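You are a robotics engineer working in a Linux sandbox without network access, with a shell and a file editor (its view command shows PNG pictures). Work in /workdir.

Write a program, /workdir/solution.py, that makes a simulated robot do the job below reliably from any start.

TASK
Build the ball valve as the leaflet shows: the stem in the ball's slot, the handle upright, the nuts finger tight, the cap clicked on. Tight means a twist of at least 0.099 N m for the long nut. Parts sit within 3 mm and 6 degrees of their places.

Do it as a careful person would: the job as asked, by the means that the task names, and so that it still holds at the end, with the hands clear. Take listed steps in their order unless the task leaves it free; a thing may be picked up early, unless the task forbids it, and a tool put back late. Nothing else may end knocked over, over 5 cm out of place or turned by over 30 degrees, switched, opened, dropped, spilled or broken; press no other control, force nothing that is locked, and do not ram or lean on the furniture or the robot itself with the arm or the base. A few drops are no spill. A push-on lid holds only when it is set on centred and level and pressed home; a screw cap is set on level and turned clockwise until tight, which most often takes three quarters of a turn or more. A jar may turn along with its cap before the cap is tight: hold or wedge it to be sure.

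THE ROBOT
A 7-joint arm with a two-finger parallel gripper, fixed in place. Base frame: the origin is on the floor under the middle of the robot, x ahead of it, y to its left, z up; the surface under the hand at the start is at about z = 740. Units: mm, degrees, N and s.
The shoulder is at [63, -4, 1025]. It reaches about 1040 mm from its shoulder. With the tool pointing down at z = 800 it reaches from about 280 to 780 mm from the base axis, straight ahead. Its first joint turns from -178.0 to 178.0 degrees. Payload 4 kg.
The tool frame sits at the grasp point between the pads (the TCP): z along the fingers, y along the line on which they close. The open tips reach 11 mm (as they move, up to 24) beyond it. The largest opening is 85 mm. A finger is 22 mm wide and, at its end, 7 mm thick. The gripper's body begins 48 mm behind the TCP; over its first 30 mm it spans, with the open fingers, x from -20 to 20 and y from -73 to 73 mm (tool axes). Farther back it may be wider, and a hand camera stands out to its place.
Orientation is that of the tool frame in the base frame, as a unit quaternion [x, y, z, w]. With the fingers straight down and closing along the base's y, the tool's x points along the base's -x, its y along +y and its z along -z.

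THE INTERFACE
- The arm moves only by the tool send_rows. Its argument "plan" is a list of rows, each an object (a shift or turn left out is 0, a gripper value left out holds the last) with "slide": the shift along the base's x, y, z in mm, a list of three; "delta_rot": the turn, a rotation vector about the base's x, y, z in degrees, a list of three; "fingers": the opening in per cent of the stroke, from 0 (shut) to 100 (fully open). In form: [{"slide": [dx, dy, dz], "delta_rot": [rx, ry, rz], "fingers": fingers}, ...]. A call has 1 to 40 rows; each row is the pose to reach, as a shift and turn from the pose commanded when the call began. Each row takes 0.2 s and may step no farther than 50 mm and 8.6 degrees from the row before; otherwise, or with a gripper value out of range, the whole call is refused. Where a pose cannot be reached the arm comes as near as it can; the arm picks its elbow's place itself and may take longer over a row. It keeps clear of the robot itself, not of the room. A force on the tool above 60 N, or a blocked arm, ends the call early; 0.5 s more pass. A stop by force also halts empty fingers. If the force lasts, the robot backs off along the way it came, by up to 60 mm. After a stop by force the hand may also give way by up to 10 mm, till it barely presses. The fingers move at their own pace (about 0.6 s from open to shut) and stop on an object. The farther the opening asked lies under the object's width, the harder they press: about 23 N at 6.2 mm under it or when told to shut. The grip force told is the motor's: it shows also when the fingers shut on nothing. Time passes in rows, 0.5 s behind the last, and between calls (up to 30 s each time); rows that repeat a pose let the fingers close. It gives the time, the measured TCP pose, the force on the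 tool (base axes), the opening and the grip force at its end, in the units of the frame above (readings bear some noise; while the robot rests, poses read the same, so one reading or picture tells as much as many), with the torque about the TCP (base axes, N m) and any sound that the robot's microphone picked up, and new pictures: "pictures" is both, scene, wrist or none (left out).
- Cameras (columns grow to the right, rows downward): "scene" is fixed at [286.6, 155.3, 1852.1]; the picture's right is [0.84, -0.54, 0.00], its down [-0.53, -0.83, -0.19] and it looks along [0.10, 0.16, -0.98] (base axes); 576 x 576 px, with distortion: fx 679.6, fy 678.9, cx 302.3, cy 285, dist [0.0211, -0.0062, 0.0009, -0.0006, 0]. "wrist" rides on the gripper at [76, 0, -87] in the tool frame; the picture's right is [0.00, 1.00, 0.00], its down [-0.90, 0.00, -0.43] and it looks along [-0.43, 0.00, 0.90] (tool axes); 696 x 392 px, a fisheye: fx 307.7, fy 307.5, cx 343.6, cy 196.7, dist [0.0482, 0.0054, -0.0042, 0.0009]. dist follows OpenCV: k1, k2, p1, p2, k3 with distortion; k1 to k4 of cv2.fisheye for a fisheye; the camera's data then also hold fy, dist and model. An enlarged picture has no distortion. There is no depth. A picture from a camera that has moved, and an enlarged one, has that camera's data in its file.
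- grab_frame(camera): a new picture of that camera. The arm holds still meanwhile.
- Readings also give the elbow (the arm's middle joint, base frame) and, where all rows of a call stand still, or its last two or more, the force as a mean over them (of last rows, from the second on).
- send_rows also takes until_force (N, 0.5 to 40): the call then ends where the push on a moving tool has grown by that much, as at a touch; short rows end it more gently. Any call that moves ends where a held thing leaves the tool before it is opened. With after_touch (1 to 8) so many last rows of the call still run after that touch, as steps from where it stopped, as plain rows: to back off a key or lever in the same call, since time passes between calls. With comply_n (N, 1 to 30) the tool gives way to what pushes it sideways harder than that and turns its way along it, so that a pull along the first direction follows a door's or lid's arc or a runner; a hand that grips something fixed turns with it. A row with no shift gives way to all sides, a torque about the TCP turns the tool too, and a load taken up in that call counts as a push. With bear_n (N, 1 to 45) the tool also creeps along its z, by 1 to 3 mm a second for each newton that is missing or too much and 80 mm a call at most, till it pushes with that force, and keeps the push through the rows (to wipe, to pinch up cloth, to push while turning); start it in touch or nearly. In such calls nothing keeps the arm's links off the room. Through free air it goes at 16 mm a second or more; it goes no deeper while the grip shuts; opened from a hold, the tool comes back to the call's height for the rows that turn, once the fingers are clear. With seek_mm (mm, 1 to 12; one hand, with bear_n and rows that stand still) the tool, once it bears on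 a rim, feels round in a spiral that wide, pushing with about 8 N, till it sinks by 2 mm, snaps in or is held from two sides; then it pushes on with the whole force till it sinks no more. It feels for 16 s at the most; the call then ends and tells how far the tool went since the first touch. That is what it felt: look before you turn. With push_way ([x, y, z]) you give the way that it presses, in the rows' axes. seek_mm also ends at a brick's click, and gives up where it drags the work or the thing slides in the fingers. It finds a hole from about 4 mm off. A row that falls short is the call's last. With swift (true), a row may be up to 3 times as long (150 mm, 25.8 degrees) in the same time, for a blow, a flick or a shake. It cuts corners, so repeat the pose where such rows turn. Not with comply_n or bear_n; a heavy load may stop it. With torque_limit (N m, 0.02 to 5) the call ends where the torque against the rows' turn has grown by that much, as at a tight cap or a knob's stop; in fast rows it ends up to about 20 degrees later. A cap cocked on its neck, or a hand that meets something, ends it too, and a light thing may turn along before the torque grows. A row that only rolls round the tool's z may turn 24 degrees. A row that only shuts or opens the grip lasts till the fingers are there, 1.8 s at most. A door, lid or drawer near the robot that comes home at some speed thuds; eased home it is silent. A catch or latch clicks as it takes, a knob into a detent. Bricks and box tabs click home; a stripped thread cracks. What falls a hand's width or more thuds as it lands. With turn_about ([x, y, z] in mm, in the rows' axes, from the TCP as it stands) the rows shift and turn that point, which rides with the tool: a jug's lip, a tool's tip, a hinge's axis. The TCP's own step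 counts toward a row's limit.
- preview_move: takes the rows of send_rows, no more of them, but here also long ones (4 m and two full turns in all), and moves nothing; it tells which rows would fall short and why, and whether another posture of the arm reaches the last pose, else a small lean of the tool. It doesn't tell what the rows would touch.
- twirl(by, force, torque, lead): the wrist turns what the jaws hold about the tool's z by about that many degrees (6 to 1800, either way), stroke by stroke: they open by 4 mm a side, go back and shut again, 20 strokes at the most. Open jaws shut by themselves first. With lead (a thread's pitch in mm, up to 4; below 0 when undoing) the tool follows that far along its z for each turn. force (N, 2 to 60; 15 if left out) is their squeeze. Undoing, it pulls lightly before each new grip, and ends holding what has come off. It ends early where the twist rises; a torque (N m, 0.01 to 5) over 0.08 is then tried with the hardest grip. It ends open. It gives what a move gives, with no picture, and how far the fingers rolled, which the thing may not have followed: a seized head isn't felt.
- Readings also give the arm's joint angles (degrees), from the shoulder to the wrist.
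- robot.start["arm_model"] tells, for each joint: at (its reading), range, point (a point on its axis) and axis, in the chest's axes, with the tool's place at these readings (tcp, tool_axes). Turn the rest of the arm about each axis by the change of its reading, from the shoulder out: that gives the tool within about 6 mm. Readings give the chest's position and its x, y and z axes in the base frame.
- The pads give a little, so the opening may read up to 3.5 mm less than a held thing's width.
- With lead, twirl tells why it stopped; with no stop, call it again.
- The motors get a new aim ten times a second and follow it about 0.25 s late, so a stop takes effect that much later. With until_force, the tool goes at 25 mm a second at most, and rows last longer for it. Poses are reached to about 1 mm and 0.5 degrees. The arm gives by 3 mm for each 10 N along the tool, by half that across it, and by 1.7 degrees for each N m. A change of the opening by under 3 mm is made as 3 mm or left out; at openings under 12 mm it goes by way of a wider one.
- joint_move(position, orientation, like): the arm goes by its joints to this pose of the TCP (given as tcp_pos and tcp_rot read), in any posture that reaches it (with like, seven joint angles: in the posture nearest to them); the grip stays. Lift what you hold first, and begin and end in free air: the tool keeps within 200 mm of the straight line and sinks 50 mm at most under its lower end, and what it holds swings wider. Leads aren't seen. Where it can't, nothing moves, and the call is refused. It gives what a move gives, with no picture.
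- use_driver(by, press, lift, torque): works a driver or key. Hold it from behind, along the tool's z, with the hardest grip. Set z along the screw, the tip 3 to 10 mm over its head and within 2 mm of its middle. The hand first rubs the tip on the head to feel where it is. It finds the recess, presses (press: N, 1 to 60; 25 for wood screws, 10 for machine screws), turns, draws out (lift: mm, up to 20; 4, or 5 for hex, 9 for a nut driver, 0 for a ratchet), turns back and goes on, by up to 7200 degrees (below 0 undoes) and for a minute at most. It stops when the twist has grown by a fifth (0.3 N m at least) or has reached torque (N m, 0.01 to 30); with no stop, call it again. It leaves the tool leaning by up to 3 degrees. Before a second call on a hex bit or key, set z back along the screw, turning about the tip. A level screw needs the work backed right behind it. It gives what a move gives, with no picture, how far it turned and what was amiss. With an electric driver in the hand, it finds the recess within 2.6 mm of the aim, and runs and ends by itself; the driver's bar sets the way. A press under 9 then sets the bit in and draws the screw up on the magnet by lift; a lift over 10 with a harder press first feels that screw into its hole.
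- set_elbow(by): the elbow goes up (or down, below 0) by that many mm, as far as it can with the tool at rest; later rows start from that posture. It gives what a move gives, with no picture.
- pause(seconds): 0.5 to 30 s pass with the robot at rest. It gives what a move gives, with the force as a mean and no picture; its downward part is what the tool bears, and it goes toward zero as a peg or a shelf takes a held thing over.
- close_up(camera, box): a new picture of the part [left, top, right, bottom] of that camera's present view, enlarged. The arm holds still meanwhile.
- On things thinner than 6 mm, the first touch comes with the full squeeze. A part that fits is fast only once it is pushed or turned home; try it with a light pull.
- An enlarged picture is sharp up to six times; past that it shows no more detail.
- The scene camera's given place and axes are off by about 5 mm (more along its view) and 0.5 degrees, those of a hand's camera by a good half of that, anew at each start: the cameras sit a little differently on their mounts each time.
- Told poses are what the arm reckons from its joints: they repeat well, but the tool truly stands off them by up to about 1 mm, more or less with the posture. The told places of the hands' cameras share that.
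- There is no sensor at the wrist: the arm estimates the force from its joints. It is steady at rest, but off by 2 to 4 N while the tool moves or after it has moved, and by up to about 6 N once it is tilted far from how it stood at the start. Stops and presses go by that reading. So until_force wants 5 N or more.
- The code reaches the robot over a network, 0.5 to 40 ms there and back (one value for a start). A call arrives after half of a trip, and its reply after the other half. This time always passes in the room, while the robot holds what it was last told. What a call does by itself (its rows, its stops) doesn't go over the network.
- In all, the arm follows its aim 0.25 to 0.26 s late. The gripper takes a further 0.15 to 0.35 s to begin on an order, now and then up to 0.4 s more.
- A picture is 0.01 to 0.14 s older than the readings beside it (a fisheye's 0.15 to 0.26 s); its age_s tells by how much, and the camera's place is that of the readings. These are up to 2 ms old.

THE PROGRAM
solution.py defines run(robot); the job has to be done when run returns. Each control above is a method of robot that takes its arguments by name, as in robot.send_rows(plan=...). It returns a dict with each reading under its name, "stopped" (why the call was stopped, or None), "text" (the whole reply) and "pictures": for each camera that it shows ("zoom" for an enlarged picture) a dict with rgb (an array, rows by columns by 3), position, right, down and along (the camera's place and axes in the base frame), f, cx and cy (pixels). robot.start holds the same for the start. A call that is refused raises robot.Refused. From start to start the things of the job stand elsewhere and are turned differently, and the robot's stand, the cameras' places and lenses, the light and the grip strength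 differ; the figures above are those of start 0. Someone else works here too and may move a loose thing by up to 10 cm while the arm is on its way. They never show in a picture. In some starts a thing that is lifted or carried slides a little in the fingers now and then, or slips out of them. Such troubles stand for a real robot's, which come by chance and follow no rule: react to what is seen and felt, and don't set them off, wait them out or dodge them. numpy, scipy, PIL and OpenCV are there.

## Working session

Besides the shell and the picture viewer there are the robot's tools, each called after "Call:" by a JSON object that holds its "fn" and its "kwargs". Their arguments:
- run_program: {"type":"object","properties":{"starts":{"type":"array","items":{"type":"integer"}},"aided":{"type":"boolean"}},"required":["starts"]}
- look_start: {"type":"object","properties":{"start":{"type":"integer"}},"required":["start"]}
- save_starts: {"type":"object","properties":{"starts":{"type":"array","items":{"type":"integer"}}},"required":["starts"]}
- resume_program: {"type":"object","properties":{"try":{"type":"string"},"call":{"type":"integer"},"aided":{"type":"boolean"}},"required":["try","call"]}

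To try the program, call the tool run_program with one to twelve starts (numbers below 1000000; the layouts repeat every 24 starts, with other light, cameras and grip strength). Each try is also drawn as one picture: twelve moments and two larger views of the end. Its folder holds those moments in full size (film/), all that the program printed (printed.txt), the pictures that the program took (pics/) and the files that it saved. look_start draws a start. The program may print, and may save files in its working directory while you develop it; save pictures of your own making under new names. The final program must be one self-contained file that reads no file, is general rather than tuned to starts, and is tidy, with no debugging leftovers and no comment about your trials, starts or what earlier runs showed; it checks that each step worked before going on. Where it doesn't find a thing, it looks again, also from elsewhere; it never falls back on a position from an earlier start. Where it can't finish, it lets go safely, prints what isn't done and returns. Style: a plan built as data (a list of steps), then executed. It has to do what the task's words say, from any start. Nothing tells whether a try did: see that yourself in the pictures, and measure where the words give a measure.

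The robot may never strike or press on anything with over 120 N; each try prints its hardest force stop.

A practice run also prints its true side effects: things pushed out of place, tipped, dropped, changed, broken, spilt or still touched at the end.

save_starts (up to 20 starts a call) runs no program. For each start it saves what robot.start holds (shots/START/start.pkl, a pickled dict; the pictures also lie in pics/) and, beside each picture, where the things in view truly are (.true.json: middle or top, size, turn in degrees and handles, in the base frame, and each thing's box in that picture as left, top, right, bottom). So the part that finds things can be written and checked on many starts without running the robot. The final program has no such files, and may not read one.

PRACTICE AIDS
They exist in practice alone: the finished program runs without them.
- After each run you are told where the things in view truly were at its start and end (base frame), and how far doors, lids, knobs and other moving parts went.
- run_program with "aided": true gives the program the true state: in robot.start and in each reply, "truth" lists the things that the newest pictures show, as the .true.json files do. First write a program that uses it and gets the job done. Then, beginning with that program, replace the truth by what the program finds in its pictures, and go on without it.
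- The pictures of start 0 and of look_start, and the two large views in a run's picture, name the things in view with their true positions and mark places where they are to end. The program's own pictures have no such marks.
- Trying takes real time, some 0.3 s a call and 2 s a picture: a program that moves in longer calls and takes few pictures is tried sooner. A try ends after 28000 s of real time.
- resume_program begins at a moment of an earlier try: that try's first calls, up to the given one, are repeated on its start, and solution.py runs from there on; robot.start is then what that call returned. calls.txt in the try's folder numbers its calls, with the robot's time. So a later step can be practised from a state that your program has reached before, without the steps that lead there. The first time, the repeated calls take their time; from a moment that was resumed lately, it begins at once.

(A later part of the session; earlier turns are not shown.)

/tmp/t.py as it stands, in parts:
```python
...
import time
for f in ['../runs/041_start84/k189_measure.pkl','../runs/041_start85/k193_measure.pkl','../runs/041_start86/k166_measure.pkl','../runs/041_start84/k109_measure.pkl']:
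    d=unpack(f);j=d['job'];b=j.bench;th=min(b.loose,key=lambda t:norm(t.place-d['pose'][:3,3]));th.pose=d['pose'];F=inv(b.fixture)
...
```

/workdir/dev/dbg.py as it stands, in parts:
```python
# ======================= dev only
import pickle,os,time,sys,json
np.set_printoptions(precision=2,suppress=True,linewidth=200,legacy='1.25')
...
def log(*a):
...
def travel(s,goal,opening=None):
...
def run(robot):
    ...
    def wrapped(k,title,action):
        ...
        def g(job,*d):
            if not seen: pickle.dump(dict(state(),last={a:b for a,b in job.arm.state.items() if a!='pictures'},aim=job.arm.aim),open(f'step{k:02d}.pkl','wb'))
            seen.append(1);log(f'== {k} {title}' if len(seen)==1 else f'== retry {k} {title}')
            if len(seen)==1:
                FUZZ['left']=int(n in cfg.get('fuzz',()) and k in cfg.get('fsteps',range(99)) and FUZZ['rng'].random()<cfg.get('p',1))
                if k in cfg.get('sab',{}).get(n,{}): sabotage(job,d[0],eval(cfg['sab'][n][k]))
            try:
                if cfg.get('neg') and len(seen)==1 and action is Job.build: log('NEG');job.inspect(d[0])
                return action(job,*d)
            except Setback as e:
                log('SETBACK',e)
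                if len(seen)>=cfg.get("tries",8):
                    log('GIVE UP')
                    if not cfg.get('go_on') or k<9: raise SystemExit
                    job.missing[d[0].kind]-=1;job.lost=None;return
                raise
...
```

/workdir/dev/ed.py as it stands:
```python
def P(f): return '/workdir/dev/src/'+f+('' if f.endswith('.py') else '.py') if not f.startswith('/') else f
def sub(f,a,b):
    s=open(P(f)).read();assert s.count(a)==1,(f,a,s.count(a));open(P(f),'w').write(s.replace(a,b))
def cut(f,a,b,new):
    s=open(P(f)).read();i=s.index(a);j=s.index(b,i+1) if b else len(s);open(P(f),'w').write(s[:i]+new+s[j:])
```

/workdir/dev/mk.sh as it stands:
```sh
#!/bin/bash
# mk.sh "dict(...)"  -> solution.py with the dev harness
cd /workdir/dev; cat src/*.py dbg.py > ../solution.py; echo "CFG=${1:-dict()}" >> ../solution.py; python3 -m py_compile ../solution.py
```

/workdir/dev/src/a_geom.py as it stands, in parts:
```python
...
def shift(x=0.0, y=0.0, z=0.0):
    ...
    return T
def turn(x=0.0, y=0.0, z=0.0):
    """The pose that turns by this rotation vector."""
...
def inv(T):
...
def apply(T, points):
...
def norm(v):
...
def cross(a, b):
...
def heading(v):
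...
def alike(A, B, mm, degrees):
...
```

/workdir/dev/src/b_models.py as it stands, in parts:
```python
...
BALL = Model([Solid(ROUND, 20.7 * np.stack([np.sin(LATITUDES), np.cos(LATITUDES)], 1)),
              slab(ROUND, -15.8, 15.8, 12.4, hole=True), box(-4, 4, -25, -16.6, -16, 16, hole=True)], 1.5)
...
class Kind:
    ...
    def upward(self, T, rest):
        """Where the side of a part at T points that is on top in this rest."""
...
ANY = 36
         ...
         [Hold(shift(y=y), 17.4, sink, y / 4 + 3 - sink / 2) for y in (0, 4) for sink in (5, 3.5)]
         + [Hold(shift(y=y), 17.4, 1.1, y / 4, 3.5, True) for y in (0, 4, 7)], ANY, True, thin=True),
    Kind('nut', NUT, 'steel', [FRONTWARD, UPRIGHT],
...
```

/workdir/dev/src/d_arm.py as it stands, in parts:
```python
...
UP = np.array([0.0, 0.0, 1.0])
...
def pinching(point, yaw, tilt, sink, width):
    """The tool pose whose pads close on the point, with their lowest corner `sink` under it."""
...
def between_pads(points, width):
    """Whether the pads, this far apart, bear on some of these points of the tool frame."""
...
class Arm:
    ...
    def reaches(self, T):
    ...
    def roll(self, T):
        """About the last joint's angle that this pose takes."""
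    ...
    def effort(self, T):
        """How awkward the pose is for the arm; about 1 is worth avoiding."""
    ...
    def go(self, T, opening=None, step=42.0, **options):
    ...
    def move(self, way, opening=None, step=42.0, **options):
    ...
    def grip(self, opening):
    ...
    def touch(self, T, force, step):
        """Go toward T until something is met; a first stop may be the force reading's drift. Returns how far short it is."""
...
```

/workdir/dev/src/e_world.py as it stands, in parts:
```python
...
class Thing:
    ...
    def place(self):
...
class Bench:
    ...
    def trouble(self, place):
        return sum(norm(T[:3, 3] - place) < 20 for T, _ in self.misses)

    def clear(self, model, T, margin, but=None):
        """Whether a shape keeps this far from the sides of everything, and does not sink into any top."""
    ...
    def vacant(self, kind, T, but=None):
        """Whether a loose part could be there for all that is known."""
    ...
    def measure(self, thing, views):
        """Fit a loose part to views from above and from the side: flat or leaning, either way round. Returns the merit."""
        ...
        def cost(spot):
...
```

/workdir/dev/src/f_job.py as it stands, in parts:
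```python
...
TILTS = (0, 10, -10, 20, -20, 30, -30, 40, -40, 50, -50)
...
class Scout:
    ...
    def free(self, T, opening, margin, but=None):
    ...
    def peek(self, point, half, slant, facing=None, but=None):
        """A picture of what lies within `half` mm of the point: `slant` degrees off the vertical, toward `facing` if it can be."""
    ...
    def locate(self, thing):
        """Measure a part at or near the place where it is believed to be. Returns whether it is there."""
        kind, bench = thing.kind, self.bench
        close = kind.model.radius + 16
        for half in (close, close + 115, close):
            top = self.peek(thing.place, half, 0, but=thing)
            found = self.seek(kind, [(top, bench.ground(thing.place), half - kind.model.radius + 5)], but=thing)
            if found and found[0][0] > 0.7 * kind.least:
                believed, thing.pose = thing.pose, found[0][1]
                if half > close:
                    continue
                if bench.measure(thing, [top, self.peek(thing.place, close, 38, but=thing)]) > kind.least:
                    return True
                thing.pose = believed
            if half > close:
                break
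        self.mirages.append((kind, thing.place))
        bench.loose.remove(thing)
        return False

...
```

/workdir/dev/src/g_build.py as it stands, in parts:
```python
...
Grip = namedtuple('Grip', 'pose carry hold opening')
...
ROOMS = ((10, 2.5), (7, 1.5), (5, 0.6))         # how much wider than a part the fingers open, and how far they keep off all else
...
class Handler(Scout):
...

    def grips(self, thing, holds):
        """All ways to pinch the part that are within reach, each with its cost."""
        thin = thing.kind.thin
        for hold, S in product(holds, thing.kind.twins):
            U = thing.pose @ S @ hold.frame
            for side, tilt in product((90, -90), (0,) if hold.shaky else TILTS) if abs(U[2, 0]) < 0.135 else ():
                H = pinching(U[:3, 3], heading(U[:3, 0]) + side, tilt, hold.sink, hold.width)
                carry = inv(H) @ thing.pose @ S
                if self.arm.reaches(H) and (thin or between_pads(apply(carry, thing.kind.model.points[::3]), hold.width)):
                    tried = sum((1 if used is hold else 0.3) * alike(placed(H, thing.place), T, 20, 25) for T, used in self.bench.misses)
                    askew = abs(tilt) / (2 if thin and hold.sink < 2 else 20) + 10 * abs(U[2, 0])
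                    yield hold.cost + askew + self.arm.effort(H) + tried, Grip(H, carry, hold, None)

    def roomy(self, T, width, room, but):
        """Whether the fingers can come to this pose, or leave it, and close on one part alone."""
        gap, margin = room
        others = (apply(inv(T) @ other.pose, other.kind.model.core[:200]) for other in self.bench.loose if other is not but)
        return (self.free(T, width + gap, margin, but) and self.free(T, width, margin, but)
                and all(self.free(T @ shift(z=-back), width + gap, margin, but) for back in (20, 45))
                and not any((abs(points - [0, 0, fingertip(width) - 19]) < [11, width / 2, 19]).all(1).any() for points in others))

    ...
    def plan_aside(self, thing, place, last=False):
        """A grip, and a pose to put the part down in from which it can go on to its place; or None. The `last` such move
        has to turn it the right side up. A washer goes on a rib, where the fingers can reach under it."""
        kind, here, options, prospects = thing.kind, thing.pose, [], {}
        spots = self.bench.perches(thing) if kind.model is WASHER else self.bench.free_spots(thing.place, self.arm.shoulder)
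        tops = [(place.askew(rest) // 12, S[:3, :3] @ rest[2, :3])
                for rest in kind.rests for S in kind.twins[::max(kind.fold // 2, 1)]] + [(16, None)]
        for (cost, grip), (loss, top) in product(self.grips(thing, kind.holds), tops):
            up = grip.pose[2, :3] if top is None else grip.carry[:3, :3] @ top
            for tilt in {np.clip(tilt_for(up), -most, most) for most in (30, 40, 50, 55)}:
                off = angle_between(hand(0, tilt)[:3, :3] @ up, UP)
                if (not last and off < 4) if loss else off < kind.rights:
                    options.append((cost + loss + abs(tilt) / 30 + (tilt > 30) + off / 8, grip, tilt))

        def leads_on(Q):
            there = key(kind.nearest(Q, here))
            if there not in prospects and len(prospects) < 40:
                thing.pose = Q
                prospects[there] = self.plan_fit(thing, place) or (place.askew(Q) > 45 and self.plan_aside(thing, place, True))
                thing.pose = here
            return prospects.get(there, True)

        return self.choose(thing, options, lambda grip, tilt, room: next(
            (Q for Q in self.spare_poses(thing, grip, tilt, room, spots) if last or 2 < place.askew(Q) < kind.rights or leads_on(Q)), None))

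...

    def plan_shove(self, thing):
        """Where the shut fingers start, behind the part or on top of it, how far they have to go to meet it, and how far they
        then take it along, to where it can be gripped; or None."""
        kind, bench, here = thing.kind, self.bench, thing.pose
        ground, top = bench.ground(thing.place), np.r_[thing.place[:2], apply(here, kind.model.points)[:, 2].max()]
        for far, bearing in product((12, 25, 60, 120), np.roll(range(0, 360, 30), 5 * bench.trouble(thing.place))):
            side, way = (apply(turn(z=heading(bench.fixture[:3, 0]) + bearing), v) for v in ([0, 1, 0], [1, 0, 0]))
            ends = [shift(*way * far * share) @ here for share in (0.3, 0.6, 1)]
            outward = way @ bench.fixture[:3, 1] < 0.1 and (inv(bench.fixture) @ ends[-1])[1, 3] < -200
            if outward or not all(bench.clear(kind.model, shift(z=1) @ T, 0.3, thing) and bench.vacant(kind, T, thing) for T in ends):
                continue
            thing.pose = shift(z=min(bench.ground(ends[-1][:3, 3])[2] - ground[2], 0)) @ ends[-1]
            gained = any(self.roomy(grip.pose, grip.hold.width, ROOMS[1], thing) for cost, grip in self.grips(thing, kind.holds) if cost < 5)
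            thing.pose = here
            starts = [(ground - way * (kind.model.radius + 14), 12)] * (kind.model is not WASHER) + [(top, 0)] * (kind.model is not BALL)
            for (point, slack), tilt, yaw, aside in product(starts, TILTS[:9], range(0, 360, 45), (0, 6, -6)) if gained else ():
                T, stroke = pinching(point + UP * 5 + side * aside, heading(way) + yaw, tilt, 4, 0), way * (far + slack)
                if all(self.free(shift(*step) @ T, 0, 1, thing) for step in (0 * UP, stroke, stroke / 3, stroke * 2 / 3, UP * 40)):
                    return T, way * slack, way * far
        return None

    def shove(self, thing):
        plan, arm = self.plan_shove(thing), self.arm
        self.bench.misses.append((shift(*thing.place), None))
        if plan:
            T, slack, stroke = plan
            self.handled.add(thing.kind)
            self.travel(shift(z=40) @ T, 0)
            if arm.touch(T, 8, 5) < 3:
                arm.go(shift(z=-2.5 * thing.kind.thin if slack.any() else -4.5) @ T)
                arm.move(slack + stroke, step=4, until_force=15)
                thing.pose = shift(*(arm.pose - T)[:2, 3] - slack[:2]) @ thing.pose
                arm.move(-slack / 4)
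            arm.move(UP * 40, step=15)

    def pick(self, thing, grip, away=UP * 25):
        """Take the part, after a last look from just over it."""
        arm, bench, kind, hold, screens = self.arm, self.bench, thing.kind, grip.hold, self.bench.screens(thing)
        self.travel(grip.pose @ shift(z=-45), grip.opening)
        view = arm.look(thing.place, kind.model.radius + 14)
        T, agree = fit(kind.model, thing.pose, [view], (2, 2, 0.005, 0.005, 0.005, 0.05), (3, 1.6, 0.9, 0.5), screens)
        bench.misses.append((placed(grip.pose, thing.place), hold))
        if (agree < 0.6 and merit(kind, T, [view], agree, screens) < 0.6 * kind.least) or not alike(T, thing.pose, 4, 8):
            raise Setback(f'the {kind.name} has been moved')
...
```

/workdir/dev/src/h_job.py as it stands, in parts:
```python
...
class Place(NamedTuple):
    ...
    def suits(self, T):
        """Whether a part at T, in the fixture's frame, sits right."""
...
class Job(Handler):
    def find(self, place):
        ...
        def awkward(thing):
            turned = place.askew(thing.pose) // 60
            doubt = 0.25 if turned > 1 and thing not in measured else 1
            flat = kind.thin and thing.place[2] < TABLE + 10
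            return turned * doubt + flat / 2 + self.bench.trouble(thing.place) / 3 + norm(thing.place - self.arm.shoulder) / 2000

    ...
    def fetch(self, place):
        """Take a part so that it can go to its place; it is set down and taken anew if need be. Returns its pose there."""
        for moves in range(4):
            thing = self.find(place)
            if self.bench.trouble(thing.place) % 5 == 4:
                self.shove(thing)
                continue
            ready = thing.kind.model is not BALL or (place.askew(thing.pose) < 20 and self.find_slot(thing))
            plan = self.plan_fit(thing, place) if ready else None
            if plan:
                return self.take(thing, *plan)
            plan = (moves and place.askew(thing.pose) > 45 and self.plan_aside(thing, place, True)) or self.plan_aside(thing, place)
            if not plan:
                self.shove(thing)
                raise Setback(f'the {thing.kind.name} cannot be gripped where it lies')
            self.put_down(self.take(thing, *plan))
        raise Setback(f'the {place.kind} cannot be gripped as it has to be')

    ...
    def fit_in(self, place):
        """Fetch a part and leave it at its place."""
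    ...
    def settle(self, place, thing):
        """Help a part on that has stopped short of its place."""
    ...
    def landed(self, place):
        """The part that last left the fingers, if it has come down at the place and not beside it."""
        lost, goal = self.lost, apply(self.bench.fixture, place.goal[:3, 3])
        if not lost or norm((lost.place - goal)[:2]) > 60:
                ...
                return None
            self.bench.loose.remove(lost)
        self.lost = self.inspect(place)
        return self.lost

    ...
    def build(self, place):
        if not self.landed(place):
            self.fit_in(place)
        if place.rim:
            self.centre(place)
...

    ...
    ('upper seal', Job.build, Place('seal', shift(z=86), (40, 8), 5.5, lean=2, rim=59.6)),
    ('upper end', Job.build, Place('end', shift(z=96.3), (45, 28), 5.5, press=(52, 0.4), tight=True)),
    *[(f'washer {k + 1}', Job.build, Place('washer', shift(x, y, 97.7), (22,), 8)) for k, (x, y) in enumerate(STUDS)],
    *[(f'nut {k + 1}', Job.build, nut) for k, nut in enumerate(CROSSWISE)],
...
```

```bash
cd /workdir/dev; cat > /tmp/e.py <<'EOF'
from ed import *
cut('g_build','    def grips(self, thing, holds):','    def roomy(','''    def grips(self, thing, holds, tilts=TILTS):
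        """All ways to pinch the part that are within reach, each with its cost."""
        kind, misses = thing.kind, self.bench.trouble(thing.place)
        for hold, S in product(holds, kind.twins):
            U = thing.pose @ S @ hold.frame
            if abs(U[2, 0]) > 0.135 or (kind.thin and U[2, 2] < 0):
                continue
            for side, tilt in product((90, -90), (0,) if hold.shaky else tilts):
                H = pinching(U[:3, 3], heading(U[:3, 0]) + side, tilt, hold.sink, hold.width)
                carry = inv(H) @ thing.pose @ S
                if self.arm.reaches(H) and (kind.thin or between_pads(apply(carry, kind.model.points[::3]), hold.width)):
                    tried = sum(1 if used is hold else 0.3 for T, used in misses if alike(H, T, 500, 25))
                    askew = abs(tilt) / (2 if kind.thin and hold.sink < 2 else 20) + 10 * abs(U[2, 0])
                    yield hold.cost + askew + self.arm.effort(H) + tried, Grip(H, carry, hold, None)

''')
sub('e_world','''        return sum(norm(T[:3, 3] - place) < 20 for T, _ in self.misses)
''','''        return [miss for miss in self.misses if norm(miss[0][:3, 3] - place) < 20]
''')
sub('h_job','self.bench.trouble(thing.place) / 3','len(self.bench.trouble(thing.place)) / 3')
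sub('h_job','if self.bench.trouble(thing.place) % 5 == 4','if len(self.bench.trouble(thing.place)) % 5 == 4')
sub('g_build','''for rest in kind.rests for S in kind.twins[::max(kind.fold // 2, 1)]] + [(16, None)]''','''for rest in kind.rests for S in kind.twins[::max(kind.fold // 2, 1)]] + [(16, None)] * (not kind.thin)''')
sub('g_build','''if there not in prospects and len(prospects) < 40:''','''if there not in prospects and len(prospects) < 24:''')
sub('b_models','''for y in (0, 4, 7)], ANY, True, thin=True),''','''for y in (0, 4, 7)], ANY, True, thin=True, rights=60),''')
cut('g_build','    def plan_shove(','    def pick(','''    def plan_shove(self, thing):
        """Where the shut fingers start, behind the part or on top of it, how far they have to go to meet it, and how far they
        then take it along, to where it can be gripped; or None."""
        kind, bench, here, tries = thing.kind, self.bench, thing.pose, len(self.bench.trouble(thing.place))
        ground, top = bench.ground(thing.place), np.r_[thing.place[:2], apply(here, kind.model.points)[:, 2].max()]

        def strokes(way, far):
            starts = [(ground - way * (kind.model.radius + 14), 12)] + [(top, 0)] * (kind.model is not BALL)
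            for (point, slack), tilt, yaw, aside in product(starts[::-1 if tries % 2 else 1], TILTS[:9], range(0, 360, 45), (0, 6, -6)):
                T = pinching(point + UP * 5 + cross(UP, way) * aside, heading(way) + yaw, tilt, 4, 0)
                course = [shift(*way * (far + slack) * share) @ T for share in (0, 1, 0.33, 0.66)]
                if all(self.free(U, 0, 1, thing) for U in [*course, *[U @ shift(z=-40) for U in course[:2]]]):
                    yield T, way * slack, way * far

        for far, bearing in product((12, 25, 60, 120), np.roll(range(0, 360, 30), 5 * tries)):
            way = apply(turn(z=heading(bench.fixture[:3, 0]) + bearing), [1, 0, 0])
            ends = [shift(*way * far * share) @ here for share in (0.3, 0.6, 1)]
            outward = way @ bench.fixture[:3, 1] < 0.1 and (inv(bench.fixture) @ ends[-1])[1, 3] < -200
            if outward or not all(bench.clear(kind.model, shift(z=1) @ T, 0.3, thing) and bench.vacant(kind, T, thing) for T in ends):
                continue
            thing.pose = shift(z=min(bench.ground(ends[-1][:3, 3])[2] - ground[2], 0)) @ ends[-1]
            grips = [grip for cost, grip in self.grips(thing, kind.holds, (0, 30, -30)) if cost < 5]
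            gained = any(self.roomy(grip.pose, grip.hold.width, ROOMS[1], thing) for grip in grips[::1 + len(grips) // 150])
            thing.pose = here
            if gained and (plan := next(strokes(way, far), None)):
                return plan
        return None

    def shove(self, thing):
        plan, arm = self.plan_shove(thing), self.arm
        self.bench.misses.append((shift(*thing.place), None))
        if plan:
            T, slack, stroke = plan
            self.handled.add(thing.kind)
            self.travel(T @ shift(z=-40), 0)
            if arm.touch(T, 8, 5) < 3:
                arm.go(shift(z=-2.5 * thing.kind.thin if slack.any() else -4.5) @ T)
                arm.move(slack + stroke, step=4, until_force=15)
                thing.pose = shift(*(arm.pose - T)[:2, 3] - slack[:2]) @ thing.pose
                arm.move(UP * 4 - slack / 4)
            arm.go(arm.aim @ shift(z=-40), step=15)

''')
sub('f_job','''                if bench.measure(thing, [top, self.peek(thing.place, close, 38, but=thing)]) > kind.least:''',
'''                face = kind.upward(thing.pose, kind.rests[0])
                facing = heading(-face) if kind.thin and face[2] < 0.6 else None
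                if bench.measure(thing, [top, self.peek(thing.place, close, 38, facing, thing)]) > kind.least:''')
sub('h_job','''            self.bench.loose.remove(lost)
        self.lost''','''            self.bench.loose.remove(lost)
            return lost
        self.lost''')
sub('h_job','''        if not self.landed(place):
            self.fit_in(place)
''','''        thing = self.landed(place)
        if not thing:
            self.fit_in(place)
        elif not place.suits(inv(self.bench.fixture) @ thing.pose):
            self.settle(place, thing)
''')
sub('h_job',"press=(52, 0.4), tight=True))","press=(52, 0.4), tight=True, sure=0.33))")
sub('h_job',"(22,), 8)) for k","(22,), 8, press=(10, 1), sure=0.52))\n      for k")
sub('/workdir/dev/dbg.py',"log(f'== {k} {title}' if len(seen)==1 else f'== retry {k} {title}')","log(f'== {k} {title}' if len(seen)==1 else f'== retry {k} {title}',f'rss{resource.getrusage(0).ru_maxrss//1024} cpu{time.process_time():.0f}')")
sub('/workdir/dev/dbg.py',"import pickle,os,time,sys,json","import pickle,os,time,sys,json,resource")
EOF
PYTHONPATH=.:$PYTHONPATH python3 /tmp/e.py; sed -i "s#for f in \[#for f in ['../runs/042_start89/k183_measure.pkl','../runs/042_start90/k144_measure.pkl',#" /tmp/t.py; PYTHONPATH=.:$PYTHONPATH timeout 550 python3 /tmp/t.py
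```

```text
uns/042_start89/k183_measure.pkl [146.63 -20.47   7.06] None 0
uns/042_start89/k183_measure.pkl [146.63 -20.47   7.06] ((17.4, 5, 1.5, 0.7, False), 27.4) 2
uns/042_start89/k183_measure.pkl [146.63 -20.47   7.06] None 0
uns/042_start90/k144_measure.pkl [39.72 27.74 10.6 ] None 2
uns/042_start90/k144_measure.pkl [39.72 27.74 10.6 ] None 4
uns/042_start90/k144_measure.pkl [39.72 27.74 10.6 ] None 7
uns/041_start84/k189_measure.pkl [57.18 31.85 10.6 ] None 2
uns/041_start84/k189_measure.pkl [57.18 31.85 10.6 ] None 5
uns/041_start84/k189_measure.pkl [57.18 31.85 10.6 ] (array([61.41, 31.84, 38.37]), np.float64(9.999999999999996), np.float64(-179.99883496006987), array([60.  ,  0.  , -0.05])) 4
uns/041_start85/k193_measure.pkl [-13.36 -30.48  97.64] None 3
uns/041_start85/k193_measure.pkl [-13.36 -30.48  97.64] None 12
uns/041_start85/k193_measure.pkl [-13.36 -30.48  97.64] (array([-13.39, -36.5 , 123.86]), np.float64(7.016709298534876e-15), np.float64(44.99996622041343), array([12.  , -0.  ,  0.02])) 1
uns/041_start86/k166_measure.pkl [205.04  36.66   9.23] ((17.4, 3.5, 1.25, 0.7, False), 27.4) 1
uns/041_start86/k166_measure.pkl [205.04  36.66   9.23] ((17.4, 1.1, 1.0, 3.5, True), 27.4) 2
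uns/041_start86/k166_measure.pkl [205.04  36.66   9.23] (array([182.1 ,  36.63,  31.2 ]), np.float64(7.016709298534876e-15), np.float64(-3.8263017756889894e-05), array([12.  , -0.  ,  0.01])) 0
uns/041_start84/k109_measure.pkl [214.82  15.63   7.  ] None 6
uns/041_start84/k109_measure.pkl [214.82  15.63   7.  ] ((17.4, 1.1, 0.0, 3.5, True), 27.4) 3
uns/041_start84/k109_measure.pkl [214.82  15.63   7.  ] (array([191.93,  15.63,  31.25]), np.float64(7.016709298534879e-15), np.float64(5.68665346634134e-06), array([12.  ,  0.  , -0.01])) 1
```

```bash
cd /workdir/dev; time PYTHONPATH=.:$PYTHONPATH timeout 570 python3 t27.py 2>&1 | cut -c1-170 | head -50
```

```text
{'body': 75, 'end': 20, 'seat': 9, 'seal': 3, 'ball': 5, 'stem': 35, 'handle': 20, 'ring': 5, 'washer': 5, 'nut': 8, 'cap': 14}
1 0 body:[w59.6 50>-52,10 a78][w59.6 50>-28,10 a0](0,10) 1
0 0 body:[w75.8 50>-52,10 a78][w75.8 -10>-55,10 a33](0,10) 1
0 1 body:[w75.8 10>10,10 a78][w75.8 -10>-55,10 a33](0,10) 0
1 1 body:[w75.8 -10>-55,10 a33](0,10) 0
2 0 body:[w75.8 50>-52,10 a78][w75.8 -10>-55,10 a33](0,10) 1
0 2 body:[w75.8 10>10,10 a78][w75.8 -10>-55,10 a33](0,10) 0
2 1 body:[w75.8 10>10,10 a78][w75.8 -10>-55,10 a33](0,10) 0
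1 2 body:[w75.8 -10>-55,10 a33](0,10) 0
2 2 body:[w75.8 -10>-55,10 a33](0,10) 0
0 3 body:[w59.6 -10>-55,10 a33](0,10) 0
2 3 body:[w59.6 50>-28,10 a0](0,10) 0
1 3 body:[w59.6 10>10,10 a78][w59.6 -10>-55,10 a33](0,10) 1
0 4 body:[w59.6 -10>52,10 a1](0,10) 0
1 4 body:[w59.6 10>-52,10 a1](0,10) 0
2 4 body:[w59.6 10>-52,10 a1](0,10) 0
0 5 body:[w59.6 10>-55,10 a25](0,10) 0
1 5 body:[w59.6 10>-55,10 a25](0,10) 0
2 5 body:[w59.6 10>-55,10 a25](0,10) 0
0 6 end:[w80 40>-50,10 a90][w80 30>-55,10 a5](0,10) 1
1 6 end:[w80 40>-50,10 a90][w80 30>-55,10 a5](0,10) 1
0 7 end:[w80 30>-55,10 a5](0,10) 0
1 7 end:[w80 30>-55,10 a5](0,10) 0
2 7 end:[w80 30>-55,10 a5](0,10) 0
2 6 end:[w80 40>-50,10 a90][w80 30>-55,10 a5](0,10) 1
0 8 seat:[w41.8 40>-50,10 a90][w41.8 50>-30,10 a10](0,10) 4
1 8 seat:[w41.8 40>-50,10 a90][w41.8 30>-40,10 a20](0,10) 4
2 8 seat:[w41.8 40>-50,10 a90][w41.8 -50>30,10 a10](0,10) 3
0 9 seat:[w41.8 40>-50,10 a90][w41.8 0>-55,10 a35](0,10) 3
1 9 seat:[w41.8 40>-50,10 a90][w41.8 10>-50,10 a30](0,10) 3
2 9 seat:[w41.8 40>-50,10 a90][w41.8 30>-40,10 a20](0,10) 4
0 10 seat:[w41.8 -10>50,10 a30](0,10) 1
1 10 seat:[w41.8 50>-30,10 a10](0,10) 1
2 10 seat:[w41.8 50>-30,10 a10](0,10) 1
0 11 ball:[w41.4 40>-50,10 a0](0,10) 0
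1 11 ball:[w41.4 40>-50,10 a0](0,10) 0
2 11 ball:[w41.4 40>-50,10 a0](0,10) 0
0 12 ball:[w41.4 10>-55,10 a2](0,10) 0
1 12 ball:[w41.4 10>-55,10 a2](0,10) 0
2 12 ball:[w41.4 10>-55,10 a2](0,10) 0
real	0m20.488s
user	0m35.400s
sys	0m0.528s
```

```bash
cd /workdir; grep -H "END real" runs/04[12]_start*/log.txt | head -20; cd dev; ./mk.sh "dict(tries=12)"
```

```text
runs/041_start74/log.txt:[1018 2492s] END real 2533 cpu 300
runs/041_start78/log.txt:[956 2316s] END real 2428 cpu 250
runs/041_start80/log.txt:[971 2313s] END real 2250 cpu 195
runs/041_start83/log.txt:[1026 2454s] END real 2563 cpu 262
runs/041_start84/log.txt:[1344 2885s] END real 3897 cpu 1523
runs/041_start85/log.txt:[1414 2876s] END real 3879 cpu 1252
runs/041_start86/log.txt:[1379 2465s] END real 3424 cpu 1254
runs/041_start87/log.txt:[415 1042s] END real 2280 cpu 996
runs/042_start88/log.txt:[909 1816s] END real 1996 cpu 251
runs/042_start91/log.txt:[996 2019s] END real 2224 cpu 282
runs/042_start94/log.txt:[1055 2147s] END real 2365 cpu 350
```

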